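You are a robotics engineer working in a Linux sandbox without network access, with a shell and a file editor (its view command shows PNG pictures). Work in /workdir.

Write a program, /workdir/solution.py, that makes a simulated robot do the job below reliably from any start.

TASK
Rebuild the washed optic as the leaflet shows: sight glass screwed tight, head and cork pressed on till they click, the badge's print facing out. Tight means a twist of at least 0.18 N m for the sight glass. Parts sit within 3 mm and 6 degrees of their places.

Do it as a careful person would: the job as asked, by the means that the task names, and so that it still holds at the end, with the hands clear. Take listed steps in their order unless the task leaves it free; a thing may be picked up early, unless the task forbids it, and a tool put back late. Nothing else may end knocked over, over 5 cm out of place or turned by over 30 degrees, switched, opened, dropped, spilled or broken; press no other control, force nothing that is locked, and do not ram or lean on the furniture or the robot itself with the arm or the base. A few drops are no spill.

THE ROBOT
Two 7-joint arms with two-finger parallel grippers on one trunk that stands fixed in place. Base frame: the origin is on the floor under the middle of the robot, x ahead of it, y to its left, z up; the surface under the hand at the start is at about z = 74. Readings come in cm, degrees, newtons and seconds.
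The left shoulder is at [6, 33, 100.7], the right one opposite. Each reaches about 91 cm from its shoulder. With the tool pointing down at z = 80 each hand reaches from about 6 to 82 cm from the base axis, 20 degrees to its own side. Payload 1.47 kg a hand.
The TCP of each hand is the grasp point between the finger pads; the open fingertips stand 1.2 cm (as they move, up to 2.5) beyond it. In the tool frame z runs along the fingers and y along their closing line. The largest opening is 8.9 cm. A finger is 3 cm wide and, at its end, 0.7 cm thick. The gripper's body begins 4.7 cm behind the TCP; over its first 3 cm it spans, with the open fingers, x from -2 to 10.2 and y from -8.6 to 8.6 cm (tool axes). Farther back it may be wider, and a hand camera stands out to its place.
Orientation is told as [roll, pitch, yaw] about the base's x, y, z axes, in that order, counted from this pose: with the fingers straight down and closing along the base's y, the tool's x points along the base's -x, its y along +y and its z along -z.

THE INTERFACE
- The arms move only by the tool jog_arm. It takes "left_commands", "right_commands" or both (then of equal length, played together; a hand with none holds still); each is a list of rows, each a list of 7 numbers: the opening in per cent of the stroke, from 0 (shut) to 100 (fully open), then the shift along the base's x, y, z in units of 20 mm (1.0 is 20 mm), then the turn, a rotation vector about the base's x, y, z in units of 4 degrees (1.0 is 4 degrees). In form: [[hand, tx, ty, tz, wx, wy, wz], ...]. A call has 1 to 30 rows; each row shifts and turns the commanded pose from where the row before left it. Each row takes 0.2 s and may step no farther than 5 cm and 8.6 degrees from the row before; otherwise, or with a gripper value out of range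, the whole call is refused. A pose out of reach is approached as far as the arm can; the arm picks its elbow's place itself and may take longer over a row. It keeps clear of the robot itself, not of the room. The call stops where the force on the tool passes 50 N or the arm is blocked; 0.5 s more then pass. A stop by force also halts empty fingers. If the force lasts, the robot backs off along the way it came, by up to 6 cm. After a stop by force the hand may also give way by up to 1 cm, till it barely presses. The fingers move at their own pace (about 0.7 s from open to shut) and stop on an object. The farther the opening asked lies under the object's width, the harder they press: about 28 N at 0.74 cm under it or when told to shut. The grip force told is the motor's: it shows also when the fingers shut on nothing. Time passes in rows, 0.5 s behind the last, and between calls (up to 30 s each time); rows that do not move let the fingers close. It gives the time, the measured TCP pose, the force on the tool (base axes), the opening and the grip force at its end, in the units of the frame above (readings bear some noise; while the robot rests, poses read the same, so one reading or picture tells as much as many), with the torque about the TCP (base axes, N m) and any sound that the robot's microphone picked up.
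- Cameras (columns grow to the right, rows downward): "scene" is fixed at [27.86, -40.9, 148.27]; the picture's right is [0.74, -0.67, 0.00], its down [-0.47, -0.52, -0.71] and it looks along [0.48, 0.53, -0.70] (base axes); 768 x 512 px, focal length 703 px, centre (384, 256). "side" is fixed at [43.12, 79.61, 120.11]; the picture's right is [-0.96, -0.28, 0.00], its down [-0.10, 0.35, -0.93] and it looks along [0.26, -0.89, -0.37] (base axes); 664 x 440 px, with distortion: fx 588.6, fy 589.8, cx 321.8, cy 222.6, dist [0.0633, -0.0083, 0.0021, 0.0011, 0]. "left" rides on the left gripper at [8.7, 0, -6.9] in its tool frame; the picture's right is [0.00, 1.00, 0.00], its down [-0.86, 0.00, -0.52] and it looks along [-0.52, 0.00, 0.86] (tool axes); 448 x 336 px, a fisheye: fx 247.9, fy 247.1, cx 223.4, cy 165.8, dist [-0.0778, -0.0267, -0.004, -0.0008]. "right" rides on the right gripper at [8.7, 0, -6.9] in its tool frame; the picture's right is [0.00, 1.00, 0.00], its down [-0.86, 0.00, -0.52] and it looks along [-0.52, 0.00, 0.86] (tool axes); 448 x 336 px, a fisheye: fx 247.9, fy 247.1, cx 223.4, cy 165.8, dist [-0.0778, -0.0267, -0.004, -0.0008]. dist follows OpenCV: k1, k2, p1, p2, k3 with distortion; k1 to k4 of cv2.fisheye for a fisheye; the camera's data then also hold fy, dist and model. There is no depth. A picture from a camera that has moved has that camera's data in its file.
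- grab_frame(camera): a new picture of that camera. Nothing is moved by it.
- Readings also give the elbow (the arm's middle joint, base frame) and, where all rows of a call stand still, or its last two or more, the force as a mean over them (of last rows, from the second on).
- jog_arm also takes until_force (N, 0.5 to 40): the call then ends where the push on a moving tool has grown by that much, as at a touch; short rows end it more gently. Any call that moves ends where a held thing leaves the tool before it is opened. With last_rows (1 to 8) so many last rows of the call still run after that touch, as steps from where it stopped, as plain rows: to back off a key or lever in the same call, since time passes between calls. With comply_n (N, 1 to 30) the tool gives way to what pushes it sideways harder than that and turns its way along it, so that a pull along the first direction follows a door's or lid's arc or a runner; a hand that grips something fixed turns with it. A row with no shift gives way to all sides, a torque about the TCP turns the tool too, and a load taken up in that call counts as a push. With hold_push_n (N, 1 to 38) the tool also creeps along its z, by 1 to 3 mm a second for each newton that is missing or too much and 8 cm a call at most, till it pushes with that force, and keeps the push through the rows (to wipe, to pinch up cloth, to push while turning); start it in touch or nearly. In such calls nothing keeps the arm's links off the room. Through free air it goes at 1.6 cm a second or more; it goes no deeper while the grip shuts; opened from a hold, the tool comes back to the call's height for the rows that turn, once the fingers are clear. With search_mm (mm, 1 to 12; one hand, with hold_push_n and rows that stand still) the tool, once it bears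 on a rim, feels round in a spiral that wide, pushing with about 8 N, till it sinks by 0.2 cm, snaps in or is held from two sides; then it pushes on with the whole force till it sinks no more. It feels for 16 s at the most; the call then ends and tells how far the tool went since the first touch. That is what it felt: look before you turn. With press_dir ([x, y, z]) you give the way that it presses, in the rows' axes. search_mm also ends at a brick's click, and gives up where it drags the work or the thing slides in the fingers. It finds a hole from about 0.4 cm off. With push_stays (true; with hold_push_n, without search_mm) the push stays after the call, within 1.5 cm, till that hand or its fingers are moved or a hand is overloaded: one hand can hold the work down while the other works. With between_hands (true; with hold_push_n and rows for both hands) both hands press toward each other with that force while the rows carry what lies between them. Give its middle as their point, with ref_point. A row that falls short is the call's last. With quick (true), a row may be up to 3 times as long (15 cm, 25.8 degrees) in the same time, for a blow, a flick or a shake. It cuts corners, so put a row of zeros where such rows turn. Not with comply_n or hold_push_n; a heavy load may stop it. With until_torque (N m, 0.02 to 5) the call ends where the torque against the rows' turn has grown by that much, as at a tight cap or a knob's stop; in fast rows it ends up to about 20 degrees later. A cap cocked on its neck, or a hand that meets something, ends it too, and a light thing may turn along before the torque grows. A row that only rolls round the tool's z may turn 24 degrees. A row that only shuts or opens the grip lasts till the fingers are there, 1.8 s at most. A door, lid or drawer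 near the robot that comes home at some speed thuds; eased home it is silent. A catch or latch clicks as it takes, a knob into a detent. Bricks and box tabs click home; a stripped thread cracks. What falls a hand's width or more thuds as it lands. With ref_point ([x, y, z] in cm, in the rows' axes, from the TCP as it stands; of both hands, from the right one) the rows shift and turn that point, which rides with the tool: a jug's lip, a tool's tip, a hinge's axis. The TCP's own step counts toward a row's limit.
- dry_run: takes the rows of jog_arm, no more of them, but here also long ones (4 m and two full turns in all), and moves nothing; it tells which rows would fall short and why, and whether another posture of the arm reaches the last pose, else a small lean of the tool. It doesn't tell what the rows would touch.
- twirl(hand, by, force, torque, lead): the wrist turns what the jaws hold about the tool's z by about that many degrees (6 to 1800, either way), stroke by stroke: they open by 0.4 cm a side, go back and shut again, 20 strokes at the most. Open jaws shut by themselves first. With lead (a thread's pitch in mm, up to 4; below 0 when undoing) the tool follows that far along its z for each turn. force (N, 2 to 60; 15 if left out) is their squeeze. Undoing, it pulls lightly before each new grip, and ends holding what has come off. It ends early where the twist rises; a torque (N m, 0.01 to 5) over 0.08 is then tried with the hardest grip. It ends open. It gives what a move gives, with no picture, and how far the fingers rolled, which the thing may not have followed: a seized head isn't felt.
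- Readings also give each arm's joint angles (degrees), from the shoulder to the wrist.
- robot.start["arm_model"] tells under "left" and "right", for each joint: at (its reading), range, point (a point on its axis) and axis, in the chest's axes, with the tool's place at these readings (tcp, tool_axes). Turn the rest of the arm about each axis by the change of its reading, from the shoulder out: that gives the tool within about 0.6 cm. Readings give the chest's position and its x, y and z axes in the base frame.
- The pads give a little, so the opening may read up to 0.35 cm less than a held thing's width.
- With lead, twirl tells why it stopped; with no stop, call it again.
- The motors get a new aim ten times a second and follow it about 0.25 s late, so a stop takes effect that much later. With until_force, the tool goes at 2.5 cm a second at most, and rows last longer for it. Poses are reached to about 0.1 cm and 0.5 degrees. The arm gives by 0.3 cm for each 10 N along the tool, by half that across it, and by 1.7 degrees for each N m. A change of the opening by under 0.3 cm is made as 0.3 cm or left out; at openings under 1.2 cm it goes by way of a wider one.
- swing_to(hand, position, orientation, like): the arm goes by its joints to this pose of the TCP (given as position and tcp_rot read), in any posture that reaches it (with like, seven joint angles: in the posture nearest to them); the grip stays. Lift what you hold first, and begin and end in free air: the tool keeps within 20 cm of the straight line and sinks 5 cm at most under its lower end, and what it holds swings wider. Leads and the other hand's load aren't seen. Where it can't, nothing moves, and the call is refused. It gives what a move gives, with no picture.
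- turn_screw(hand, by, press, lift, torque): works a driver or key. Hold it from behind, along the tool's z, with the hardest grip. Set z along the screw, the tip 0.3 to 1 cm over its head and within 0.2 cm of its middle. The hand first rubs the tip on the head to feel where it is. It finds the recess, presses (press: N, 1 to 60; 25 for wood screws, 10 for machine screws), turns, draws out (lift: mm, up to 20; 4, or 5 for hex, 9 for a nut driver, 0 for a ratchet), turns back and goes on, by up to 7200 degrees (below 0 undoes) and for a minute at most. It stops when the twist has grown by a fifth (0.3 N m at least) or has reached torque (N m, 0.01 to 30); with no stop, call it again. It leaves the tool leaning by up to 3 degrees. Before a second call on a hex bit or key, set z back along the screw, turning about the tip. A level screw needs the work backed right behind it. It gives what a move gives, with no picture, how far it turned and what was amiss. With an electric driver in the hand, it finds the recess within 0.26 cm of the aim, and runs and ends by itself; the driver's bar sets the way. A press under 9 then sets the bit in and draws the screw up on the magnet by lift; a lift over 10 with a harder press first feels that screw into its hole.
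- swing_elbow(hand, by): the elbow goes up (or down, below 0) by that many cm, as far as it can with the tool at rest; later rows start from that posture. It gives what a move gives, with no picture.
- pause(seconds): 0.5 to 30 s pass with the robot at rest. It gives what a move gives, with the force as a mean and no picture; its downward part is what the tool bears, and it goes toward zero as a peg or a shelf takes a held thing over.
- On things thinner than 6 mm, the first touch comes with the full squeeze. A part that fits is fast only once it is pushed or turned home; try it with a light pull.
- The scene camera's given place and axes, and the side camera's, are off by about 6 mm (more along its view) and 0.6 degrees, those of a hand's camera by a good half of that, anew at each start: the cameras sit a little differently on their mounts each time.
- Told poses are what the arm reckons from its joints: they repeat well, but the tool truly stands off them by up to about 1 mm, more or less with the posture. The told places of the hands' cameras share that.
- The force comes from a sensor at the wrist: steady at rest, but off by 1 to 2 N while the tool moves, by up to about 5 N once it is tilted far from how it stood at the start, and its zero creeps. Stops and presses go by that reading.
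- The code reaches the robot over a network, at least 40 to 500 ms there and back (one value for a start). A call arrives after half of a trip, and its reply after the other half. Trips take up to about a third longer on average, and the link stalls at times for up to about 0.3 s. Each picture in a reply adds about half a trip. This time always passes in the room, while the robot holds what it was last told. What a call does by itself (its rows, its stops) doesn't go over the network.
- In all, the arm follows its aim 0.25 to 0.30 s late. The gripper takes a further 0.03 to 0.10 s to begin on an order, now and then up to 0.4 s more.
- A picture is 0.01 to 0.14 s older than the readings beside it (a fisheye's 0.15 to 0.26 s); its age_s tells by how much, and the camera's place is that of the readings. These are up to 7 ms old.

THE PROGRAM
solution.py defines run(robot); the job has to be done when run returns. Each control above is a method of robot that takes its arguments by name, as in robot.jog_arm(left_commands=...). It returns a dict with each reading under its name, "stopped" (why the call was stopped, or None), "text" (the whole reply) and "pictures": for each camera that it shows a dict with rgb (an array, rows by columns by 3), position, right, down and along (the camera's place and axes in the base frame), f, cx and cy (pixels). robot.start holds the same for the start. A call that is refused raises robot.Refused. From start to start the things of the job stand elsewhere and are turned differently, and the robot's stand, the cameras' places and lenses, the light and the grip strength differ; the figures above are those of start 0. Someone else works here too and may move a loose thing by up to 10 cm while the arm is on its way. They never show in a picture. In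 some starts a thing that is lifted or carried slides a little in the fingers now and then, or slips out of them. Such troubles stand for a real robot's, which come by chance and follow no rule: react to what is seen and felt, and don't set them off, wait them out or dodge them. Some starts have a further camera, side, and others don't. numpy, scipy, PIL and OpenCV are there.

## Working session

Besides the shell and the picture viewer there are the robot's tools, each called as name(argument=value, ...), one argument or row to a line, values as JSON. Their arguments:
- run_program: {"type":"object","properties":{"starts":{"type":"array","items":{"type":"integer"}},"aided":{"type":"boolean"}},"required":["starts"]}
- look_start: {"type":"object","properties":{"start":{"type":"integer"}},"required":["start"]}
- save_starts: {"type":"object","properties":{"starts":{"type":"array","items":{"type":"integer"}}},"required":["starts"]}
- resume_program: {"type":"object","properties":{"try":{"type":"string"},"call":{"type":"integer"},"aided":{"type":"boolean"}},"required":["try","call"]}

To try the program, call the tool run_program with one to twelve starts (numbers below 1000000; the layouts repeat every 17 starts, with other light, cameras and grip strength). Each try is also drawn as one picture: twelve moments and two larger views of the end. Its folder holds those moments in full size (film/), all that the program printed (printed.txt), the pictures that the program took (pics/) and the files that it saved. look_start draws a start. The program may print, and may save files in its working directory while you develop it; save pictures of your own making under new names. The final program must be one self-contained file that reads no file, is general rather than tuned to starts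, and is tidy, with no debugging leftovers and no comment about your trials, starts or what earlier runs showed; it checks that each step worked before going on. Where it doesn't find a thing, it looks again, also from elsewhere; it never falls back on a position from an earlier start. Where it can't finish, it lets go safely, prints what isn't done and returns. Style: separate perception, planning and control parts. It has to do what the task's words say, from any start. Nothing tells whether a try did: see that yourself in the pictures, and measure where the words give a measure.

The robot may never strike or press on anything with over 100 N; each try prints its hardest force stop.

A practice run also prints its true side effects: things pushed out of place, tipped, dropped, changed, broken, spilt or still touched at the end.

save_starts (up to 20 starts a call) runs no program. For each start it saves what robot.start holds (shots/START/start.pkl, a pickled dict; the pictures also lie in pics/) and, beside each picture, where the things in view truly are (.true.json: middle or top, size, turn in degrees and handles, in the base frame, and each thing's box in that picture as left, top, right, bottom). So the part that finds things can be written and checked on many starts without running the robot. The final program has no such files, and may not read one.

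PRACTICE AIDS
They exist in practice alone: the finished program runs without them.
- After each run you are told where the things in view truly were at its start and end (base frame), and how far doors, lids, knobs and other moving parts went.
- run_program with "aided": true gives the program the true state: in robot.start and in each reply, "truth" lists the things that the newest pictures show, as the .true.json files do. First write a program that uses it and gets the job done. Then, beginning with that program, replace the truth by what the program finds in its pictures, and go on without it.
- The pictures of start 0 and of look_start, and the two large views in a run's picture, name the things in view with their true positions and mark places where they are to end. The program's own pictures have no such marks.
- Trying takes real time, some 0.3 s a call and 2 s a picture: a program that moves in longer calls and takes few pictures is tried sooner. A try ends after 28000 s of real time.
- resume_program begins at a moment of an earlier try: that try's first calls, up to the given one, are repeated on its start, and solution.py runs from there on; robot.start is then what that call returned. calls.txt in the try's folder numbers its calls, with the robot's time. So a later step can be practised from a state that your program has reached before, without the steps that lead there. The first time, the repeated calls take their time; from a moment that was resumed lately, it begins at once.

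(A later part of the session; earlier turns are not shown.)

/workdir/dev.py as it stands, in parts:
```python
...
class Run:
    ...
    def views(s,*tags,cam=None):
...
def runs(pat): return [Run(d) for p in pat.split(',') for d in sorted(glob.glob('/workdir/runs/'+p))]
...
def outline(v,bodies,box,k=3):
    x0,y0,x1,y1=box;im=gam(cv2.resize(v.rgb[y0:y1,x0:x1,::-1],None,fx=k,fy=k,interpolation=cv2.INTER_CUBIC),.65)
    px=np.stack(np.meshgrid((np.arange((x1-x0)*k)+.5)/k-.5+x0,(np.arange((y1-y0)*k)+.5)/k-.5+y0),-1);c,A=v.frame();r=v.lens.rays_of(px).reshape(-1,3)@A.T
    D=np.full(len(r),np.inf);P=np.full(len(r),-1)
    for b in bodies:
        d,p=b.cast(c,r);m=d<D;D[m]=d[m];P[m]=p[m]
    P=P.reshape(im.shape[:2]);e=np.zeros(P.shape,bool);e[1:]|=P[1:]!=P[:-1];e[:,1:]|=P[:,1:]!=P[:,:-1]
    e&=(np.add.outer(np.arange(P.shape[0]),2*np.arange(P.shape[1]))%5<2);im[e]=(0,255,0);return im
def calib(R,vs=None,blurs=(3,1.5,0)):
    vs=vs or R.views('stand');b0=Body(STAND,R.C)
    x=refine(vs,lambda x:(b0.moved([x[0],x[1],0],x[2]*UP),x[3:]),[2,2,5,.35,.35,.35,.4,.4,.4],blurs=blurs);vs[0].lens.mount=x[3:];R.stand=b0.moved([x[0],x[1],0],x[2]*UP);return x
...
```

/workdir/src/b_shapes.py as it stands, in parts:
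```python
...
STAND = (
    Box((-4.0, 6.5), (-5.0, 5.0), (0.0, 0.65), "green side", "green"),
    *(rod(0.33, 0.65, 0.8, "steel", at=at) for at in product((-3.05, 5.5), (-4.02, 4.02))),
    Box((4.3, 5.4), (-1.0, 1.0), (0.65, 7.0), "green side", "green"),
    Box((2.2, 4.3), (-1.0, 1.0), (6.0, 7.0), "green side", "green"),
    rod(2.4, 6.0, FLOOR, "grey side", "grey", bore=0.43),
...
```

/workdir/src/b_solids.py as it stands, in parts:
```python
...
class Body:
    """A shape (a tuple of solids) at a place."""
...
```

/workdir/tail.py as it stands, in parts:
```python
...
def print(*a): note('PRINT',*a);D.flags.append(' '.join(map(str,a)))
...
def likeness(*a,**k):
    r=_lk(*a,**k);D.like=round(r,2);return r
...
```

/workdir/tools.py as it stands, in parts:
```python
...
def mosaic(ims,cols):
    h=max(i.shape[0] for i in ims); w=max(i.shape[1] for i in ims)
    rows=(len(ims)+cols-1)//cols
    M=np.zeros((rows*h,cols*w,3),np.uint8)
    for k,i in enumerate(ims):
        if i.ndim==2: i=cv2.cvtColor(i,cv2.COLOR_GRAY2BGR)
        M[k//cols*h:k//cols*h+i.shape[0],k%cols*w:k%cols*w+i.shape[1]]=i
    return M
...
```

```bash
cd /workdir && ls runs | tail -20 && cat runs/022_start8/log.txt | cut -c1-160 | grep -v blocked
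```

```text
014_start2
014_start3
014_start4
014_start6
015_start4
016_start2
016_start3
016_start4
016_start7
016_start8
016_start9
017_start3
018_start2
019_start2
020_start2
021_start2
022_start10
022_start11
022_start12
022_start8
113 stand [ 56.07 -12.39  74.01] err [-0.43 -0.39  0.01] -0.04 tray -0.05 right mount [-0.19  0.12 -0.33  0.19  0.49  0.25]
113 STEP sealing ring
148   ring 3.0 [-0.24  0.09 -0.66] tilt 23 20.0 0.69
171   inhand over [-0.35  0.03 -0.08] tilt 5 w 2.16 
177   seated True 0.77 (array([ 0.43,  0.39, -0.01]), 0)
177 STEP valve spindle
180   spot 2.0 [-0.46 -0.37  0.  ] tilt 0 0.0 0.86
186   took right yaw 0 lean 0
186   inhand lift [-0.47 -0.01 -0.1 ] tilt 1 w 0.6 SLID
191   inhand over [-0.55  0.04 -0.16] tilt 1 w 0.6 SLID
278   seated True 0.66 (array([ 0.43,  0.39, -0.01]), 0)
278 STEP spring
281   spot 2.0 [-0.38 -0.39  0.  ] tilt 0 0.0 0.56
287   took right yaw 0 lean 0
287   inhand lift [-0.44  0.08  0.05] tilt 3 w 1.2 SLID
292   inhand over [-0.4   0.08  0.1 ] tilt 3 w 1.2 SLID
334   seated True 0.38 (array([ 0.43,  0.29, -0.01]), 0)
334 STEP sight glass
339   spot 2.0 [-0.47 -0.12  0.01] tilt 0 0.0 0.73
346   took right yaw -36 lean 0
346   inhand lift [-0.25  0.04 -0.  ] tilt 0 w 3.52 
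353   inhand over [-0.36  0.1  -0.03] tilt 0 w 3.52 SLID
421   twirl False 86.86 None
446   twirl True 86.78 the twist at the wrist rose to the torque asked for
457   seated True 0.43 (array([ 0.43,  0.39, -0.01]), 0)
457 STEP head
464   spot 2.0 [-0.18  0.46  0.01] tilt 0 0.0 0.77
464 PRINT Once more: the head has been moved.
471   spot 2.0 [-0.43  0.43  0.01] tilt 0 0.0 0.78
475 PRINT Once more: the head has been moved.
484   spot 2.0 None None
484   spot 12.0 [-0.27  0.56  0.01] tilt 0 0.0 0.87
484 PRINT Once more: the head has been moved.
495   spot 2.0 [-0.25 -0.36  0.01] tilt 0 0.0 0.79
502   took right yaw 9 lean 0
502   inhand lift [-0.29 -0.01  0.06] tilt 0 w 1.15 
506   inhand over [-0.26  0.05 -0.04] tilt 0 w 1.15 
530   press False 90.4
538   top 0.35
556   press True 92.31
562   top 0.0
564   seated True 0.54 (array([ 0.43,  0.39, -0.01]), 0)
564 STEP cork
569   spot 2.0 [-0.65  0.24  0.01] tilt 0 0.0 0.92
576   took right yaw -72 lean 0
576   inhand lift [-0.37  0.05 -0.01] tilt 0 w 2.05 SLID
582   inhand over [-0.4   0.02 -0.06] tilt 0 w 2.05 SLID
621   inhand over [-0.37  0.08 -0.08] tilt 0 w 2.05 SLID
629   search 91.9
637   press True 90.58
645   top 0.01
648   seated True 0.46 (array([ 0.43,  0.39, -0.01]), 0)
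648 STEP badge
652   spot 2.0 [-0.25 -0.36  0.  ] tilt 0 0.0 0.76
659   took right yaw 0 lean 0
659   inhand lift [-0.24  0.01  0.15] tilt 1 w 3.61 
666   inhand over [-0.34  0.08  0.15] tilt 2 w 3.61 
868 PRINT Stopped: the badge does not go into its slot. Not fitted: badge.
```

```bash
cd /workdir && cat runs/022_start10/log.txt | cut -c1-160 ; echo ------; cat runs/022_start11/log.txt | cut -c1-160; echo -----; cat runs/022_start12/log.txt | cut -c1-160
```

```text
109 stand [66.51  3.   74.02] err [ 0.01 -0.    0.02] 0.34 tray -0.52 left mount [-0.11 -0.17 -0.09  0.08 -0.12  0.05]
109 STEP sealing ring
146   ring 3.0 [-0.12  0.04  0.1 ] tilt 0 1.3 0.86
169   inhand over [-0.15  0.03  0.29] tilt 0 w 2.09 
178   seated True 0.61 (array([-0.01,  0.1 , -0.02]), 0)
178 STEP valve spindle
181   spot 2.0 [0.13 0.1  0.  ] tilt 0 0.0 0.83
190 PRINT Once more: the valve spindle is not in the fingers.
193   spot 2.0 [0.15 0.15 0.  ] tilt 5 0.0 0.76
201   took left yaw 0 lean 2
201   inhand lift [ 0.28  0.06 -0.01] tilt 0 w 0.6 
216   spot 2.0 None None
216   spot 12.0 [ 0.28 -0.33  3.02] tilt 97 0.0 0.5
216 PRINT Once more: the valve spindle has been moved.
223   spot 2.0 None None
223   spot 12.0 None None
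223 PRINT Once more: the valve spindle is not where it was.
316 PRINT Stopped: the valve spindle is not to be seen. Not fitted: valve spindle, spring, sight glass, head, cork, badge.
------
128 stand [56.53  3.02 74.05] err [0.03 0.02 0.05] -0.04 tray 0.08 left mount [-0.2  -0.28 -0.54 -0.38 -0.28 -0.08]
128 STEP sealing ring
162   ring 3.0 [0.02 0.06 0.01] tilt 0 0.1 0.9
178 PRINT Once more: the sealing ring is not in the fingers.
193   ring 3.0 [0.07 0.04 0.04] tilt 0 1.4 0.9
216 PRINT Once more: the sealing ring is not in the fingers.
234   ring 3.0 None None
234   ring 8.0 None None
234 PRINT Once more: the sealing ring is not where it was.
331 PRINT Stopped: the sealing ring is not to be seen. Not fitted: sealing ring, valve spindle, spring, sight glass, head, cork, badge.
-----
100 stand [61.46 -1.97 73.98] err [-0.04  0.03 -0.02] -0.46 tray -0.41 left mount [-0.5  -0.07 -0.14 -0.02  0.74  0.16]
100 STEP sealing ring
134   ring 3.0 [ 0.02 -0.   -0.03] tilt 21 21.5 0.93
152   inhand over [ 0.07  0.03 -0.09] tilt 4 w 2.2 
158   seated True 0.8 (array([-0.06, -0.03,  0.02]), 0)
158 STEP valve spindle
161   spot 2.0 [-0.02  0.01  0.  ] tilt 0 0.0 0.8
167   took left yaw 0 lean 0
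167   inhand lift [-0.04 -0.02 -0.16] tilt 0 w 0.6 
173   inhand over [-0.05  0.04 -0.07] tilt 0 w 0.6 
185   seated True 0.71 (array([0.04, 0.07, 0.02]), 0)
185 STEP spring
188   spot 2.0 [ 0.01 -0.03  0.  ] tilt 0 0.0 0.57
194   took left yaw 0 lean 0
194   inhand lift [-0.1  -0.   -0.05] tilt 0 w 1.2 
199   inhand over [-0.09  0.02 -0.1 ] tilt 0 w 1.2 
212   seated True 0.43 (array([-0.06, -0.03,  0.02]), 0)
212 STEP sight glass
215   spot 2.0 [ 0.15  0.06 -0.02] tilt 0 0.0 0.84
222   took left yaw 32 lean 0
222   inhand lift [ 0.11 -0.07  0.02] tilt 0 w 3.51 
227   inhand over [ 0.21 -0.03  0.06] tilt 0 w 3.51 
290   twirl False 86.81 None
315   twirl True 86.78 the twist at the wrist rose to the torque asked for
321   seated True 0.42 (array([ 0.04, -0.03,  0.02]), 0)
321 STEP head
326   spot 2.0 [ 0.14  0.04 -0.02] tilt 0 0.0 0.76
332   took left yaw 0 lean 8
332   inhand lift [ 0.33 -0.04  0.07] tilt 0 w 1.16 
348   spot 2.0 [ 0.31 -0.05 -0.02] tilt 0 0.0 0.6
356   took left yaw 0 lean 0
356   inhand lift [ 0.38 -0.04  0.  ] tilt 1 w 1.16 SLID
360   inhand over [ 0.38 -0.02  0.  ] tilt 0 w 1.16 SLID
386   press False 90.14
394   top 0.34
416   press False 92.58
420   top 0.31
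425   top 0.28
443   press True 92.33
449   top 0.02
452   seated True 0.63 (array([ 0.04, -0.03,  0.02]), 0)
452 STEP cork
460   spot 2.0 [-0.02  0.02 -0.02] tilt 0 0.0 0.93
467   took left yaw 185 lean 4
467   inhand lift [-0.01  0.03  0.03] tilt 0 w 2.04 
489   spot 2.0 [ 0.03  0.11 -0.02] tilt 0 0.0 0.83
495   took left yaw 0 lean 0
495   inhand lift [ 0.06  0.01 -0.1 ] tilt 0 w 2.09 
500   inhand over [ 0.06  0.01 -0.1 ] tilt 0 w 2.09 
524   press True 89.98
532   top 0.01
535   seated True 0.52 (array([ 0.04, -0.03,  0.02]), 0)
535 STEP badge
539   spot 2.0 [-0.14 -0.02  0.  ] tilt 0 0.0 0.85
546   took left yaw 0 lean 0
546   inhand lift [-0.19 -0.03 -0.01] tilt 0 w 3.6 
552   inhand over [-0.16  0.02  0.  ] tilt 0 w 3.6 
555   blocked [-0.01 -0.07 -5.27]
558   blocked [ 0.12  0.01 -5.25]
562   blocked [ 0.07 -0.09 -5.25]
565   blocked [ 0.03 -0.07 -5.26]
568   blocked [ 0.04  0.04 -5.24]
572   blocked [ 0.05 -0.06 -5.24]
575   blocked [-0.   -0.06 -5.26]
579   blocked [-0.01 -0.03 -5.27]
582   blocked [ 0.06 -0.04 -5.26]
586   blocked [ 0.03 -0.02 -5.29]
589   blocked [ 0.03  0.   -5.26]
593   blocked [ 0.05  0.   -5.27]
596   blocked [ 0.07  0.   -5.27]
600   blocked [ 0.04  0.05 -5.26]
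604   blocked [-0.04 -0.02 -5.26]
607   blocked [ 0.04  0.03 -5.27]
611   blocked [ 0.04  0.01 -5.27]
614   blocked [ 0.01 -0.06 -5.29]
618   blocked [ 0.08  0.01 -5.3 ]
622   blocked [ 0.05  0.06 -5.28]
625   blocked [ 0.03 -0.01 -5.28]
629   blocked [-0.03  0.05 -5.28]
633   blocked [-0.06 -0.08 -5.32]
645   seated True 0.73 (array([ 0.06, -0.06,  0.02]), 0)
645 PRINT The optic is rebuilt.
```

```bash
cd /workdir && cat dev.py show.py && ls runs/022_start8/*.pkl | head -20 && sed -n 1,60p runs/022_start8/calls.log | cut -c1-170
```

```text
import pickle,glob,os,time,sys
src=''.join(open(f).read() for f in sorted(glob.glob('/workdir/src/[a-f]_*.py'),key=lambda f:f.replace('b_solids','b_a')))
exec(compile(src,'core','exec'))
from tools import mosaic,lab,gam
np.set_printoptions(precision=2,suppress=True,linewidth=170)
NM=dict(ring='sealing ring',spindle='valve spindle',spring='coil spring',glass='sight glass',head='optic head',cork='cork sleeve',badge='measure badge')
class Run:
    def __init__(s,d):
        s.d=d;s.files=sorted(glob.glob(d+'/l[0-9]*.pkl'));s.lens={};s.start=int(d.split('start')[1]);s.cache={}
        s.T={}
        import json
        for f in glob.glob(f'/workdir/shots/{s.start%17}/pics/*.true.json'):
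            for t in json.load(open(f))['things']:s.T[t['name']]=t
        sp=s.T['coil spring']['centre'];s.C=np.array([sp[0]-2.2,sp[1]-12,74.]);s.post=np.array([sp[0],sp[1]+5.8,74.])
    def views(s,*tags,cam=None):
        out=[]
        for f in s.files:
            if not any(f.endswith('_'+t+'.pkl') for t in tags):continue
            if f not in s.cache:
                r=pickle.load(open(f,'rb'))
                if r['cam'] not in('left','right'):continue
                if r['cam'] not in s.lens:s.lens[r['cam']]=Lens(r['pic'])
                M=r['R']@np.diag([-1.,1,-1]);tilt=tilt_of(M[:,2])
                v=View(r['pic'],s.lens[r['cam']],Pose(r['p'],bearing((turned(-tilt)@M)[:,0]),tilt),r['w']);v.rgb=r['pic']['rgb'];v.cam=r['cam'];v.w=r['w'];v.tag=r['tag']
                t=r.get('truth') or [];t=t['things'] if isinstance(t,dict) else t;v.truth={x['name']:x for x in t};s.cache[f]=v
            if cam in(None,s.cache[f].cam):out.append(s.cache[f])
        return out
def runs(pat): return [Run(d) for p in pat.split(',') for d in sorted(glob.glob('/workdir/runs/'+p))]
def pair(v,body,k=3,hiders=(),ground='bar'):
    s=Sketch(v,body,hiders,ground);im=v.image[s.window];T=smooth(np.einsum('khw,kc->hwc',s.cover,s.colours),BLUR)
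    f=lambda a:gam(cv2.resize(np.clip(a*[190,145,95],0,255).astype(np.uint8)[:,:,::-1],None,fx=k,fy=k,interpolation=cv2.INTER_CUBIC),.7)
    return np.hstack([f(im),f(T*(.5+.5*s.valid[...,None]))])
def outline(v,bodies,box,k=3):
    x0,y0,x1,y1=box;im=gam(cv2.resize(v.rgb[y0:y1,x0:x1,::-1],None,fx=k,fy=k,interpolation=cv2.INTER_CUBIC),.65)
    px=np.stack(np.meshgrid((np.arange((x1-x0)*k)+.5)/k-.5+x0,(np.arange((y1-y0)*k)+.5)/k-.5+y0),-1);c,A=v.frame();r=v.lens.rays_of(px).reshape(-1,3)@A.T
    D=np.full(len(r),np.inf);P=np.full(len(r),-1)
    for b in bodies:
        d,p=b.cast(c,r);m=d<D;D[m]=d[m];P[m]=p[m]
    P=P.reshape(im.shape[:2]);e=np.zeros(P.shape,bool);e[1:]|=P[1:]!=P[:-1];e[:,1:]|=P[:,1:]!=P[:,:-1]
    e&=(np.add.outer(np.arange(P.shape[0]),2*np.arange(P.shape[1]))%5<2);im[e]=(0,255,0);return im
def calib(R,vs=None,blurs=(3,1.5,0)):
    vs=vs or R.views('stand');b0=Body(STAND,R.C)
    x=refine(vs,lambda x:(b0.moved([x[0],x[1],0],x[2]*UP),x[3:]),[2,2,5,.35,.35,.35,.4,.4,.4],blurs=blurs);vs[0].lens.mount=x[3:];R.stand=b0.moved([x[0],x[1],0],x[2]*UP);return x
def resid(v,body,hiders=(),ground='bar'):
    s=Sketch(v,body,hiders,ground);m=s.near&s.valid;out=np.zeros(v.image.shape,np.float32);M=np.zeros(v.open.shape,bool)
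    if not m.any():return out,M
    s.near=np.ones_like(m);p,g,r=s.misfit(0);out[s.window][s.valid]=r;M[s.window]=m;return out,M
def fitdims(D,make,cases,free=None,rounds=4,h=.05):
    """cases: (view, place(shape)->body, hiders, ground)"""
    free=free or list(D)
    for it in range(rounds):
        A=np.eye(len(free))*3;b=np.zeros(len(free));cost=0
        for v,place,hid,gr in cases:
            r,M=resid(v,place(make(D)),hid,gr)
            if not M.any():continue
            r=r[M];w=np.repeat(1/(1+(r**2).mean(1)/.12**2),3);r=r.ravel();cost+=np.log1p(r**2/.12**2).sum()
            J=np.stack([(resid(v,place(make(dict(D,**{k:D[k]+h}))),hid,gr)[0][M]-resid(v,place(make(dict(D,**{k:D[k]-h}))),hid,gr)[0][M]).ravel()/(2*h) for k in free],1)
            A+=J.T@(J*w[:,None]);b-=J.T@(r*w)
        st=np.clip(np.linalg.solve(A,b)*1.3,-.15,.15);D=dict(D,**{k:D[k]+s for k,s in zip(free,st)})
    print(round(cost),{k:round(float(v),2) for k,v in D.items()},'last step',np.abs(st).max().round(3));return D
def paints(cases,shape):
    acc={}
    for v,place,hid,gr in cases:
        b=place(shape);s=Sketch(v,b,hid,gr);m=s.near&s.valid
        if m.sum()<30:continue
        c,A=v.frame();d,p=b.cast(c,v.lens.samples[s.window].reshape(-1,3)@A.T);used=np.unique(np.where(np.isfinite(d),p,-1))
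        C=np.stack([smooth(l,BLUR)[m] for l in s.cover],1);x=np.linalg.solve(C.T@C+np.eye(len(used)),C.T@v.image[s.window][m]+s.colours)
        g=x[0].mean() if gr=='bar' else 1
        for u,c in zip(used,x):acc.setdefault(list(PAINTS)[u] if u>=0 else 'GROUND',[]).append(c/g)
    print('   ',{k:np.median(a,0).round(2).tolist() for k,a in acc.items()})
def calall(RS):
    f='/workdir/v/cal.pkl';C=pickle.load(open(f,'rb')) if os.path.exists(f) else {}
    for R in RS:
        vs=R.views('stand')+R.views('survey','tray',cam='left')
        if R.d not in C:C[R.d]=calib(R,vs)
        x=C[R.d];R.lens['left'].mount=x[3:];R.stand=Body(STAND,R.C).moved([x[0],x[1],0],x[2]*UP);R.x=x
    pickle.dump(C,open(f,'wb'))
import sys,os
from tools import *
# show.py 'glob1,glob2' x0,y0,x1,y1,scale,cols
x0,y0,x1,y1,k,cols=[float(a) for a in sys.argv[2].split(',')]
fs=sum([sorted(glob.glob('runs/'+g+'.pkl')) for g in sys.argv[1].split(',')],[])
ims=[lab(gam(cv2.resize(pickle.load(open(f,'rb'))['pic']['rgb'][int(y0):int(y1),int(x0):int(x1),::-1],None,fx=k,fy=k,interpolation=cv2.INTER_CUBIC),.75),f.split('/')[1][9:]+' '+os.path.basename(f)[2:-4]) for f in fs]
cv2.imwrite('v/a.png',mosaic(ims,int(cols)))
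runs/022_start8/l000_survey_survey.pkl
runs/022_start8/l001_survey_survey.pkl
runs/022_start8/l002_survey_survey.pkl
runs/022_start8/l003_survey_survey.pkl
runs/022_start8/l004_survey_survey.pkl
runs/022_start8/l005_survey_survey.pkl
runs/022_start8/l006_survey_measure_stand.pkl
runs/022_start8/l007_survey_measure_stand.pkl
runs/022_start8/l008_survey_measure_stand.pkl
runs/022_start8/l009_survey_measure_stand.pkl
runs/022_start8/l010_survey_prepare.pkl
runs/022_start8/l011_survey_prepare.pkl
runs/022_start8/l012_survey_prepare.pkl
runs/022_start8/l013_ring_take_ring.pkl
runs/022_start8/l014_ring_take_ring.pkl
runs/022_start8/l015_ring_take_ring.pkl
runs/022_start8/l016_ring_over.pkl
runs/022_start8/l017_ring_seen_seated.pkl
runs/022_start8/l018_spindle_take.pkl
runs/022_start8/l019_spindle_lift.pkl
1 3s r swin {'hand': 'right','position': [26.0232,-52.9876,107.71],'orientation': [0.0,0.0,-65.0],'like': [-20.0,-20.0,-15.0,120.0,-10.0,85.0,-150.0]} -> [26.0,-52.95,107
2 5s l swin {'hand': 'left','position': [25.9968,53.0124,107.71],'orientation': [0.0,0.0,65.0],'like': [-20.0,-20.0,-15.0,120.0,-10.0,85.0,-150.0]} -> [25.9,53.02,107.72]
3 8s r jog_ 12r g8.90 d[12.02,32.96,-4.96] t[-0.3,0.0,64.9]  -> [38.05,-19.9,102.77] [-0.3,0.0,0.0] F[0.0,0.1,0.0] w8.88 g0.1 
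4 9s r jog_ 1r g8.90 d[-0.03,-0.09,-0.06] t[0.0,0.0,0.0]  -> [37.93,-20.09,102.76] [-0.1,-0.1,-0.1] F[0.0,-0.2,0.0] w8.88 g0.2 
5 10s r jog_ 3r g8.90 d[7.09,-4.9,-2.05] t[0.1,0.1,-3.3]  -> [45.08,-24.99,100.6] [0.0,0.2,-3.2] F[0.0,0.2,0.1] w8.88 g0.1 
6 10s l grab {'camera': 'right'} ->  
7 12s r jog_ 6r g8.90 d[2.94,17.0,0.11] t[-0.0,-0.2,3.2]  -> [48.03,-7.91,100.88] [-0.3,-0.3,-0.3] F[0.1,-0.2,0.4] w8.88 g0.0 
8 12s l grab {'camera': 'right'} ->  
9 14s r jog_ 6r g8.90 d[-0.01,17.92,-0.17] t[0.0,0.0,0.0]  -> [48.04,9.94,100.64] [-0.3,-0.3,-0.3] F[0.1,-0.1,0.2] w8.88 g0.1 
10 14s l grab {'camera': 'right'} ->  
11 17s r jog_ 11r g8.90 d[-10.02,-29.93,2.07] t[0.0,0.0,0.0]  -> [38.0,-20.04,102.73] [-0.2,-0.3,-0.3] F[-0.1,0.0,0.1] w8.88 g0.0 
12 20s r jog_ 12r g8.90 d[-11.98,-32.95,4.98] t[0.4,0.2,-64.7]  -> [25.99,-53.02,107.7] [0.2,0.0,-65.1] F[0.2,0.0,0.2] w8.88 g0.0 
13 24s l jog_ 12r g8.90 d[12.1,-33.01,-5.01] t[0.2,0.3,-64.9]  -> [38.12,20.07,102.67] [0.4,-0.1,0.2] F[0.2,0.1,0.1] w8.88 g0.1 
14 25s l jog_ 1r g8.90 d[-0.12,-0.06,0.04] t[0.0,0.0,0.0]  -> [37.99,20.05,102.65] [0.4,-0.1,0.2] F[0.0,0.0,-0.2] w8.88 g0.0 
15 27s l jog_ 3r g8.90 d[7.01,4.96,-1.94] t[-0.4,0.1,3.2]  -> [44.96,24.89,100.8] [-0.1,0.2,3.3] F[-0.1,-0.1,0.0] w8.88 g0.0 
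16 27s l grab {'camera': 'left'} ->  
17 29s l jog_ 6r g8.90 d[3.04,-16.88,-0.09] t[0.1,-0.2,-3.3]  -> [48.05,8.06,100.69] [-0.2,0.1,-0.1] F[0.0,0.0,-0.1] w8.88 g0.1 
18 29s l grab {'camera': 'left'} ->  
19 32s l jog_ 7r g8.90 d[-0.05,-18.05,0.02] t[0.0,0.0,0.0]  -> [47.96,-9.97,100.64] [-0.1,0.1,-0.1] F[-0.1,0.0,-0.2] w8.88 g0.0 
20 32s l grab {'camera': 'left'} ->  
21 50s l jog_ 11r g8.90 d[-9.96,29.98,2.07] t[0.0,0.0,0.0]  -> [38.03,19.99,102.77] [0.1,0.0,0.0] F[-0.1,0.2,0.0] w8.88 g0.1 
22 54s l jog_ 12r g8.90 d[-12.03,33.02,4.94] t[-0.1,-0.1,65.0]  -> [25.96,52.96,107.66] [-0.3,0.1,64.8] F[0.2,-0.2,0.1] w8.88 g0.0 
23 56s r jog_ 12r g8.90 d[12.03,33.03,-4.99] t[-0.2,0.1,65.1]  -> [37.97,-19.93,102.67] [-0.2,-0.1,0.2] F[-0.2,-0.1,0.3] w8.88 g0.1 
24 58s r jog_ 5r g8.90 d[0.0,0.0,-14.23] t[0.0,0.0,0.0]  -> [38.03,-19.96,88.43] [-0.2,0.2,0.2] F[0.2,-0.1,0.3] w8.88 g0.1 
25 60s r jog_ 7r g8.90 d[17.89,7.81,0.01] t[0.0,0.0,0.0]  -> [55.96,-12.11,88.4] [-0.2,0.3,0.2] F[-0.1,-0.2,-0.2] w8.88 g0.1 
26 61s r jog_ 1r g8.90 d[-0.04,-0.04,0.6] t[0.0,0.0,0.0]  -> [55.88,-12.15,88.99] [-0.1,0.2,0.1] F[-0.1,-0.1,-0.1] w8.88 g0.1 
27 61s l grab {'camera': 'right'} ->  
28 62s r jog_ 1r g8.90 d[0.0,0.0,-0.55] t[0.0,0.0,0.0]  -> [55.91,-12.17,88.46] [-0.1,0.2,0.1] F[-0.2,0.1,0.1] w8.88 g0.1 
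29 65s r jog_ 13r g8.90 d[0.02,0.02,-0.02] t[-0.1,-0.3,-90.1]  -> [55.87,-12.2,88.51] [0.1,0.0,-90.0] F[-0.2,-0.2,0.1] w8.88 g0.0 
30 66s r jog_ 1r g8.90 d[0.05,0.05,0.49] t[0.0,0.0,0.0]  -> [56.0,-12.13,88.99] [0.1,0.0,-89.8] F[0.0,0.0,0.0] w8.88 g0.0 
31 66s l grab {'camera': 'right'} ->  
32 67s r jog_ 1r g8.90 d[0.0,0.0,-0.55] t[0.0,0.0,0.0]  -> [55.92,-12.14,88.42] [0.1,0.0,-89.8] F[0.2,0.1,0.3] w8.88 g0.1 
33 70s r jog_ 13r g8.90 d[0.0,-0.01,0.02] t[0.1,0.1,-90.2]  -> [55.92,-12.13,88.34] [0.0,0.1,179.8] F[0.0,-0.1,0.1] w8.88 g0.1 
34 71s r jog_ 1r g8.90 d[0.0,-0.02,0.66] t[0.0,0.0,0.0]  -> [55.9,-12.13,89.02] [0.0,0.1,-180.0] F[-0.2,-0.1,-0.3] w8.88 g0.1 
35 71s l grab {'camera': 'right'} ->  
36 72s r jog_ 1r g8.90 d[0.0,0.0,-0.58] t[0.0,0.0,0.0]  -> [55.95,-12.13,88.47] [0.0,0.0,180.0] F[-0.2,-0.3,0.2] w8.88 g0.2 
37 75s r jog_ 13r g8.90 d[-0.03,-0.02,-0.03] t[0.0,0.0,-90.0]  -> [55.95,-12.14,88.5] [-0.2,-0.2,89.8] F[-0.2,-0.2,0.2] w8.88 g0.0 
38 76s r jog_ 1r g8.90 d[-0.03,-0.01,0.5] t[0.0,0.0,0.0]  -> [55.91,-12.16,89.0] [-0.2,-0.1,90.0] F[-0.2,0.0,0.0] w8.88 g0.0 
39 76s l grab {'camera': 'right'} ->  
40 82s r jog_ 1r g3.60 d[0.0,0.0,-0.76] t[0.0,0.0,0.0]  -> [55.91,-12.16,88.2] [-0.2,-0.2,89.9] F[-0.1,0.0,0.2] w3.56 g0.1 
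41 88s r jog_ 30r g3.60 d[0.11,-0.12,0.03] t[-0.6,-0.3,207.8]  -> [55.9,-12.09,88.26] [0.2,0.0,-62.2] F[-0.3,0.0,0.1] w3.56 g0.0 
42 90s r jog_ 9r g3.60 d[0.03,-0.04,0.01] t[-0.1,0.0,62.3]  -> [55.91,-12.14,88.23] [0.1,-0.2,0.3] F[0.3,-0.2,0.2] w3.56 g0.1 
43 91s r jog_ 1r g3.60 d[0.14,-0.18,-2.49] t[0.0,0.0,0.0]  -> [56.09,-12.27,85.81] [0.1,0.0,0.2] F[0.1,0.0,0.2] w3.56 g0.1 
44 93s r jog_ 14r g3.60 d[0.0,0.0,-2.0] t[0.0,0.0,0.0] {'until_force': 2.5} -> [56.04,-12.27,84.95] [0.1,0.1,0.2] F[-0.2,-0.3,0.5] w3.56 g0.1 ['stopped in row 8 (righ']
45 95s r jog_ 3r g3.60 d[0.0,0.0,3.0] t[0.0,0.0,0.0]  -> [56.01,-12.34,88.0] [0.1,0.0,0.3] F[0.0,0.0,-0.1] w3.56 g0.1 
46 101s r jog_ 1r g8.90 d[0.0,0.0,0.45] t[0.0,0.0,0.0]  -> [56.1,-12.34,88.43] [0.1,0.1,0.2] F[-0.1,-0.2,-0.2] w8.88 g0.0 
47 102s r jog_ 6r g8.90 d[4.57,15.39,0.02] t[0.0,0.0,0.0]  -> [60.64,3.1,88.43] [0.0,0.1,0.2] F[-0.3,-0.1,0.2] w8.88 g0.0 
48 103s r jog_ 1r g8.90 d[0.03,-0.05,-0.43] t[0.0,0.0,0.0]  -> [60.66,2.97,87.98] [0.1,0.1,0.2] F[-0.3,0.0,0.2] w8.88 g0.0 
49 103s l grab {'camera': 'right'} ->  
50 104s r jog_ 1r g8.90 d[0.0,0.0,0.47] t[0.0,0.0,0.0]  -> [60.65,2.97,88.4] [0.1,0.1,0.2] F[-0.3,-0.1,-0.2] w8.88 g0.0 
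51 107s r jog_ 13r g8.90 d[0.02,0.08,0.05] t[-0.2,-0.0,-90.2]  -> [60.63,3.2,88.47] [-0.1,0.1,-90.1] F[0.3,0.1,0.2] w8.88 g0.0 
52 108s r jog_ 1r g8.90 d[0.04,-0.15,-0.47] t[0.0,0.0,0.0]  -> [60.73,2.95,87.95] [-0.1,0.0,-90.0] F[-0.1,0.0,0.1] w8.88 g0.1 
53 108s l grab {'camera': 'right'} ->  
54 109s r jog_ 1r g8.90 d[0.0,0.0,0.5] t[0.0,0.0,0.0]  -> [60.68,2.94,88.52] [-0.1,0.0,-90.0] F[-0.3,-0.1,0.1] w8.88 g0.0 
55 112s r jog_ 13r g8.90 d[-0.01,0.11,-0.07] t[-0.1,-0.1,-90.0]  -> [60.66,3.18,88.37] [0.0,0.0,-180.0] F[-0.1,0.4,0.0] w8.88 g0.2 
56 113s r jog_ 1r g8.90 d[0.02,-0.13,-0.37] t[0.0,0.0,0.0]  -> [60.71,2.98,88.01] [0.1,0.0,-179.9] F[-0.2,-0.1,0.2] w8.88 g0.1 
57 113s l grab {'camera': 'right'} ->  
# stand [ 56.07 -12.39  74.01] err [-0.43 -0.39  0.01] -0.04 tray -0.05 right mount [-0.19  0.12 -0.33  0.19  0.49  0.25]
# STEP sealing ring
58 131s r jog_ 1r g8.90 d[0.0,0.0,0.44] t[0.0,0.0,0.0]  -> [60.69,3.01,88.44] [0.1,0.0,-179.8] F[0.1,-0.1,0.2] w8.88 g0.0 
```

```bash
cd /workdir && cat > t6.py <<'E'
from dev import *
R=runs('022_start8')[0]
vs=R.views('measure_stand');far=R.views('survey',cam='right')
b=Body(STAND,np.array([56.07,-12.39,74.01]));vs[0].lens.mount=np.array([-0.19,0.12,-0.33,0.19,0.49,0.25])
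print([round(likeness([v],b),2) for v in vs+far])
ims=[outline(v,[b],(100,60,350,300),2) for v in vs]
vs[0].lens.mount=np.zeros(6)
x=calib(R,vs+far);print(x,[round(likeness([v],R.stand),2) for v in vs+far])
ims+=[outline(v,[R.stand],(100,60,350,300),2) for v in vs]
cv2.imwrite('v/a.png',mosaic(ims,4))
E
python t6.py
```

```text
[0.9, 0.55, 0.41, 0.5, 0.83, 0.86, 0.79]
[-0.04 -0.03 -0.01  0.17  0.49 -0.15  0.26  0.48  0.22] [0.9, 0.9, 0.78, 0.88, 0.83, 0.86, 0.79]
```

View /workdir/v/a.png

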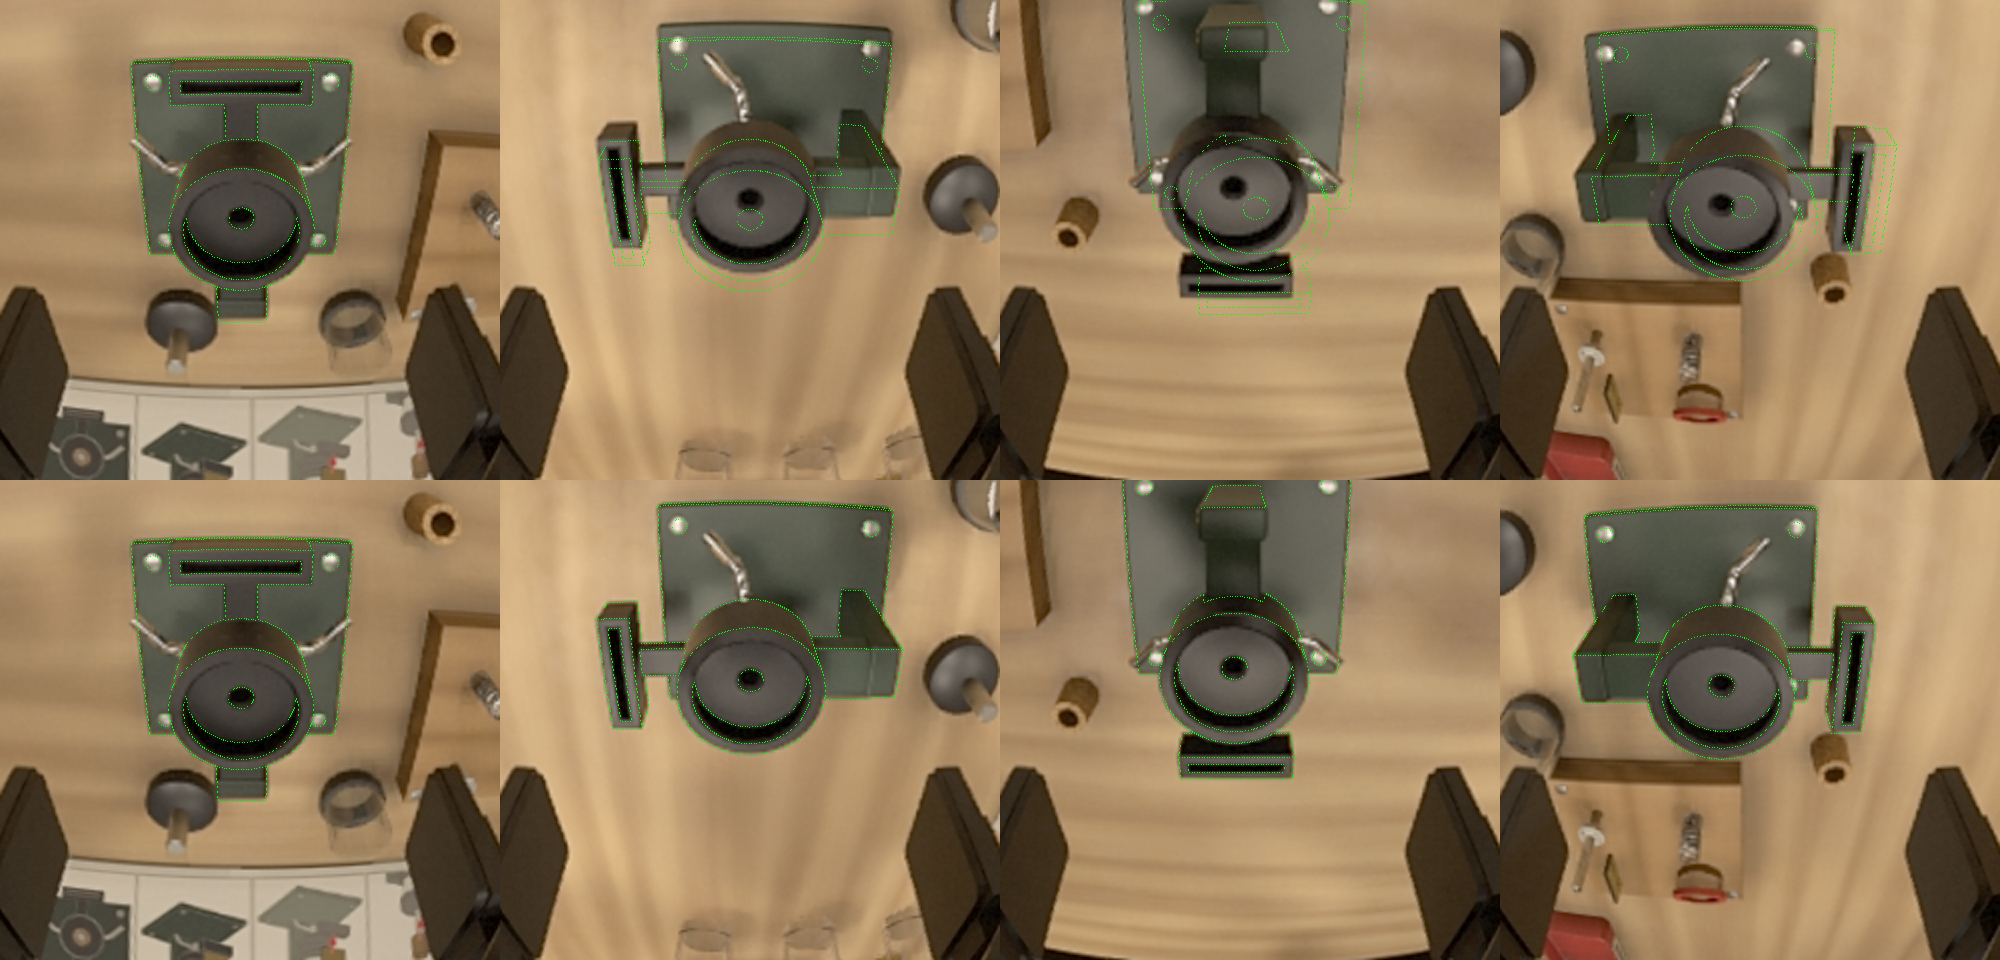

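```bash
cd /workdir && grep -n "STEP badge" runs/022_start12/calls.log; awk '/STEP badge/{f=1} f' runs/022_start12/calls.log | sed -n 14,44p | cut -c1-175; echo; awk '/STEP valve/{f=1} f' runs/022_start10/calls.log | sed -n 1,42p | cut -c1-230
```

```text
356:# STEP badge
313 546s l jog_ 2r g2.80 d[0.0,0.0,5.01] t[-3.2,-11.6,-0.0]  -> [69.25,15.58,88.97] [-2.9,-11.4,-0.4] F[0.5,0.8,-0.1] w3.6 g19.9 
314 548s l jog_ 3r g2.80 d[0.06,0.05,7.38] t[0.0,0.0,0.0]  -> [69.37,15.66,96.33] [-2.9,-11.4,-0.4] F[0.3,0.8,-0.5] w3.6 g19.1 
315 550s l jog_ 8r g2.80 d[-12.53,-17.6,0.02] t[3.0,11.4,0.2]  -> [56.81,-1.97,96.42] [-0.2,-0.1,-0.3] F[0.0,0.5,0.5] w3.6 g19.9 
316 551s l jog_ 4r g2.80 d[0.03,0.03,-9.44] t[0.0,0.0,0.0]  -> [56.85,-1.9,86.96] [-0.2,-0.2,-0.3] F[0.3,0.6,0.4] w3.6 g20.1 
317 552s l jog_ 1r g2.80 d[-0.01,-0.04,-0.48] t[0.0,0.0,0.0]  -> [56.93,-1.91,86.5] [-0.2,-0.2,-0.3] F[0.2,0.6,0.3] w3.6 g20.0 
318 552s l grab {'camera': 'left'} ->  
#   inhand over [-0.16  0.02  0.  ] tilt 0 w 3.6 
319 553s l jog_ 1r g2.80 d[-0.09,-0.02,-0.32] t[0.0,0.0,0.0]  -> [56.79,-1.98,86.17] [-0.2,-0.2,-0.3] F[0.2,0.8,0.3] w3.6 g20.2 
320 555s l jog_ 18r g2.80 d[0.0,0.0,-2.09] t[0.0,0.0,0.0] {'until_force': 2.0} -> [56.81,-1.99,85.71] [-0.2,-0.2,-0.3] F[0.1,0.9,0.6] w3.6 g19.8 ['stopped in row 7 (left']
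#   blocked [-0.01 -0.07 -5.27]
321 556s l jog_ 1r g2.80 d[0.0,0.0,0.87] t[0.0,0.0,0.0]  -> [56.73,-1.94,86.53] [-0.2,-0.1,-0.3] F[0.3,0.8,-0.1] w3.6 g19.5 
322 556s l jog_ 1r g2.80 d[0.11,0.03,-0.35] t[0.0,0.0,0.0]  -> [56.9,-1.9,86.23] [-0.2,-0.2,-0.3] F[0.2,0.9,0.3] w3.6 g19.7 
323 558s l jog_ 18r g2.80 d[0.0,0.0,-2.15] t[0.0,0.0,0.0] {'until_force': 2.0} -> [56.94,-1.91,85.73] [-0.2,-0.2,-0.3] F[0.3,0.7,0.6] w3.6 g19.9 ['stopped in row 7 (left']
#   blocked [ 0.12  0.01 -5.25]
324 559s l jog_ 1r g2.80 d[0.0,0.0,0.85] t[0.0,0.0,0.0]  -> [56.87,-1.87,86.55] [-0.2,-0.1,-0.3] F[0.3,0.9,0.0] w3.6 g20.1 
325 560s l jog_ 1r g2.80 d[-0.03,-0.04,-0.37] t[0.0,0.0,0.0]  -> [56.87,-1.99,86.27] [-0.2,-0.2,-0.3] F[0.6,0.7,0.2] w3.6 g20.2 
326 562s l jog_ 19r g2.80 d[0.0,0.0,-2.19] t[0.0,0.0,0.0] {'until_force': 2.0} -> [56.89,-2.01,85.73] [-0.2,-0.2,-0.3] F[0.5,0.8,0.7] w3.6 g19.9 ['stopped in row 6 (left']
#   blocked [ 0.07 -0.09 -5.25]
327 562s l jog_ 1r g2.80 d[0.0,0.0,0.85] t[0.0,0.0,0.0]  -> [56.88,-1.94,86.56] [-0.2,-0.1,-0.3] F[0.5,0.8,-0.1] w3.6 g20.3 
328 563s l jog_ 1r g2.80 d[-0.04,0.03,-0.38] t[0.0,0.0,0.0]  -> [56.83,-1.98,86.23] [-0.2,-0.2,-0.3] F[0.4,0.7,0.1] w3.6 g20.1 
329 565s l jog_ 18r g2.80 d[0.0,0.0,-2.15] t[0.0,0.0,0.0] {'until_force': 2.0} -> [56.85,-1.99,85.72] [-0.2,-0.2,-0.3] F[0.2,0.9,0.7] w3.6 g20.0 ['stopped in row 6 (left']
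#   blocked [ 0.03 -0.07 -5.26]
330 566s l jog_ 1r g2.80 d[0.0,0.0,0.86] t[0.0,0.0,0.0]  -> [56.79,-1.96,86.61] [-0.2,-0.1,-0.3] F[0.2,0.8,0.1] w3.6 g20.0 
331 567s l jog_ 1r g2.80 d[0.05,0.05,-0.43] t[0.0,0.0,0.0]  -> [56.86,-1.84,86.16] [-0.2,-0.2,-0.3] F[0.5,0.9,0.3] w3.6 g19.8 
332 568s l jog_ 18r g2.80 d[0.0,0.0,-2.08] t[0.0,0.0,0.0] {'until_force': 2.0} -> [56.86,-1.88,85.74] [-0.2,-0.2,-0.3] F[0.4,0.5,0.7] w3.6 g20.2 ['stopped in row 6 (left']
#   blocked [ 0.04  0.04 -5.24]
333 569s l jog_ 1r g2.80 d[0.0,0.0,0.84] t[0.0,0.0,0.0]  -> [56.82,-1.81,86.59] [-0.2,-0.1,-0.3] F[0.4,0.8,0.0] w3.6 g20.0 
334 570s l jog_ 1r g2.80 d[-0.02,-0.12,-0.41] t[0.0,0.0,0.0]  -> [56.82,-1.99,86.16] [-0.2,-0.2,-0.3] F[0.2,0.9,0.2] w3.6 g19.8 
335 572s l jog_ 18r g2.80 d[0.0,0.0,-2.08] t[0.0,0.0,0.0] {'until_force': 2.0} -> [56.87,-1.98,85.74] [-0.2,-0.2,-0.3] F[0.1,0.9,0.6] w3.6 g19.8 ['stopped in row 6 (left']
#   blocked [ 0.05 -0.06 -5.24]
336 572s l jog_ 1r g2.80 d[0.0,0.0,0.84] t[0.0,0.0,0.0]  -> [56.86,-1.98,86.49] [-0.1,-0.1,-0.3] F[0.3,1.0,0.2] w3.6 g19.9 

# STEP valve spindle
87 180s l jog_ 5r g2.50 d[7.89,12.0,0.05] t[0.3,-2.1,-34.6]  -> [74.42,15.09,88.46] [-0.3,-1.9,0.0] F[0.1,-0.3,0.9] w2.44 g0.0 
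88 181s l jog_ 1r g2.50 d[0.01,-0.04,0.54] t[0.0,0.0,0.0]  -> [74.42,15.0,89.02] [-0.2,-1.9,0.1] F[0.1,0.4,0.0] w2.44 g0.1 
89 181s l grab {'camera': 'left'} ->  
#   spot 2.0 [0.13 0.1  0.  ] tilt 0 0.0 0.83
90 184s l jog_ 1r g2.50 d[0.21,0.1,-2.02] t[0.2,1.9,0.2]  -> [74.72,15.07,87.06] [0.0,-0.1,0.3] F[0.0,0.0,0.2] w2.44 g0.0 
91 187s l jog_ 9r g2.50 d[-0.09,0.03,-4.46] t[0.0,0.0,0.0] {'until_force': 4.0} -> [74.5,15.12,82.51] [0.0,-0.1,0.4] F[0.1,-0.1,0.3] w2.44 g0.1 
92 188s l jog_ 1r g0.00 d[0.0,0.0,0.0] t[0.0,0.0,0.0]  -> [74.51,15.11,82.52] [-0.1,-0.1,0.4] F[0.1,-0.4,0.2] w0.6 g26.9 
93 190s l jog_ 5r g0.00 d[0.0,0.0,5.0] t[0.0,0.0,0.0]  -> [74.48,15.13,87.38] [0.0,0.0,0.3] F[0.3,0.0,0.0] w0.0 g23.4 ['stopped in row 5 (left hand): the held thing left the tool; the commanded pose is now the measured one']
# PRINT Once more: the valve spindle is not in the fingers.
94 191s l jog_ 1r g2.50 d[0.0,0.0,0.0] t[0.0,0.0,0.0]  -> [74.47,15.13,87.39] [0.0,-0.1,0.4] F[0.0,-0.2,0.1] w2.48 g0.0 
95 192s l jog_ 2r g2.50 d[0.0,0.0,1.5] t[0.0,0.0,0.0]  -> [74.49,15.12,88.84] [0.0,0.0,0.3] F[0.1,-0.3,-0.1] w2.48 g0.0 
96 193s l jog_ 1r g2.50 d[0.07,-0.02,0.16] t[0.0,-2.0,0.1]  -> [74.51,15.05,88.99] [0.0,-2.1,0.3] F[0.0,-0.4,0.4] w2.48 g0.0 
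97 193s l grab {'camera': 'left'} ->  
#   spot 2.0 [0.15 0.15 0.  ] tilt 5 0.0 0.76
98 195s l jog_ 1r g2.50 d[0.07,0.4,-1.99] t[0.0,0.0,0.0]  -> [74.61,15.54,87.1] [0.0,-2.1,0.4] F[-0.1,0.1,-0.3] w2.48 g0.0 
99 197s l jog_ 10r g2.50 d[-0.03,-0.09,-4.5] t[0.0,0.0,0.0] {'until_force': 4.0} -> [74.66,15.4,82.52] [0.0,-2.1,0.4] F[0.3,0.0,0.1] w2.48 g0.2 
100 199s l jog_ 1r g0.00 d[0.0,0.0,0.0] t[0.0,0.0,0.0]  -> [74.62,15.19,82.59] [-0.4,-2.2,0.3] F[0.8,-2.7,0.3] w0.6 g26.9 
101 201s l jog_ 5r g0.00 d[0.0,0.0,5.0] t[0.0,0.0,0.0]  -> [74.62,15.34,87.6] [0.0,-2.1,0.4] F[0.0,0.1,0.1] w0.6 g27.5 
#   took left yaw 0 lean 2
102 201s l grab {'camera': 'left'} ->  
#   inhand lift [ 0.28  0.06 -0.01] tilt 0 w 0.6 
103 202s l jog_ 2r g0.00 d[0.0,0.0,1.4] t[-3.0,-11.6,-0.1]  -> [74.59,15.44,88.93] [-3.3,-13.6,0.8] F[-0.3,0.1,-0.4] w0.6 g26.8 
104 203s l jog_ 2r g0.00 d[0.03,-0.1,5.19] t[0.0,0.0,0.0]  -> [74.66,15.3,94.14] [-3.3,-13.6,0.8] F[0.1,0.3,0.1] w0.6 g27.3 
105 207s l jog_ 14r g0.00 d[-26.69,-31.56,-0.02] t[2.8,11.4,-0.4]  -> [47.96,-16.19,94.11] [-0.2,-2.2,0.2] F[0.4,0.6,-0.2] w0.6 g26.4 
106 209s l jog_ 4r g0.00 d[0.01,-0.07,-10.5] t[0.0,0.0,0.0]  -> [47.92,-16.23,83.61] [-0.3,-2.2,0.1] F[-0.1,0.0,0.1] w0.6 g26.9 
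107 212s l jog_ 17r g0.00 d[0.0,0.0,-2.5] t[0.0,0.0,0.0] {'until_force': 2.5} -> [47.9,-16.27,82.07] [-0.3,-2.2,0.1] F[-0.1,-0.1,1.0] w0.6 g27.0 ['stopped in row 13 (lef']
108 213s l jog_ 1r g2.50 d[0.0,0.0,0.0] t[0.0,0.0,0.0]  -> [47.89,-16.27,82.06] [-0.3,-2.2,0.1] F[-0.1,0.0,0.6] w2.48 g0.0 
109 215s l jog_ 4r g2.50 d[0.0,0.0,4.0] t[0.0,0.0,0.0]  -> [47.93,-16.3,86.05] [-0.3,-2.2,0.1] F[0.0,0.0,0.1] w2.48 g0.0 
110 216s l jog_ 1r g2.50 d[0.07,0.3,2.95] t[0.3,2.2,-0.1]  -> [48.01,-15.92,89.1] [-0.1,0.1,-0.3] F[-0.4,-0.1,0.6] w2.48 g0.1 
111 216s l grab {'camera': 'left'} ->  
#   spot 2.0 None None
#   spot 12.0 [ 0.28 -0.33  3.02] tilt 97 0.0 0.5
# PRINT Once more: the valve spindle has been moved.
112 218s l jog_ 1r g2.50 d[0.0,0.0,0.0] t[0.0,0.0,0.0]  -> [47.98,-15.97,89.03] [0.0,0.1,-0.3] F[-0.1,0.0,0.4] w2.48 g0.0 
113 219s l jog_ 4r g2.50 d[0.0,0.0,4.0] t[0.0,0.0,0.0]  -> [47.95,-15.97,93.06] [-0.1,0.1,-0.3] F[-0.2,-0.1,0.2] w2.48 g0.0 
114 220s l jog_ 2r g2.50 d[0.0,0.0,-4.6] t[0.0,0.0,0.0]  -> [47.99,-15.94,88.37] [0.0,0.1,-0.3] F[-0.2,0.0,0.5] w2.48 g0.0 
115 222s l jog_ 3r g2.50 d[-6.61,2.11,0.09] t[0.0,0.0,0.0]  -> [41.41,-13.84,88.5] [-0.1,0.0,-0.3] F[-0.2,0.1,0.4] w2.48 g0.0 
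116 223s l jog_ 1r g2.50 d[-0.03,0.01,0.5] t[0.0,0.0,0.0]  -> [41.4,-13.85,89.04] [0.0,0.1,-0.3] F[-0.4,0.1,0.3] w2.48 g0.0 
117 223s l grab {'camera': 'left'} ->  
#   spot 2.0 None None
#   spot 12.0 None None
```

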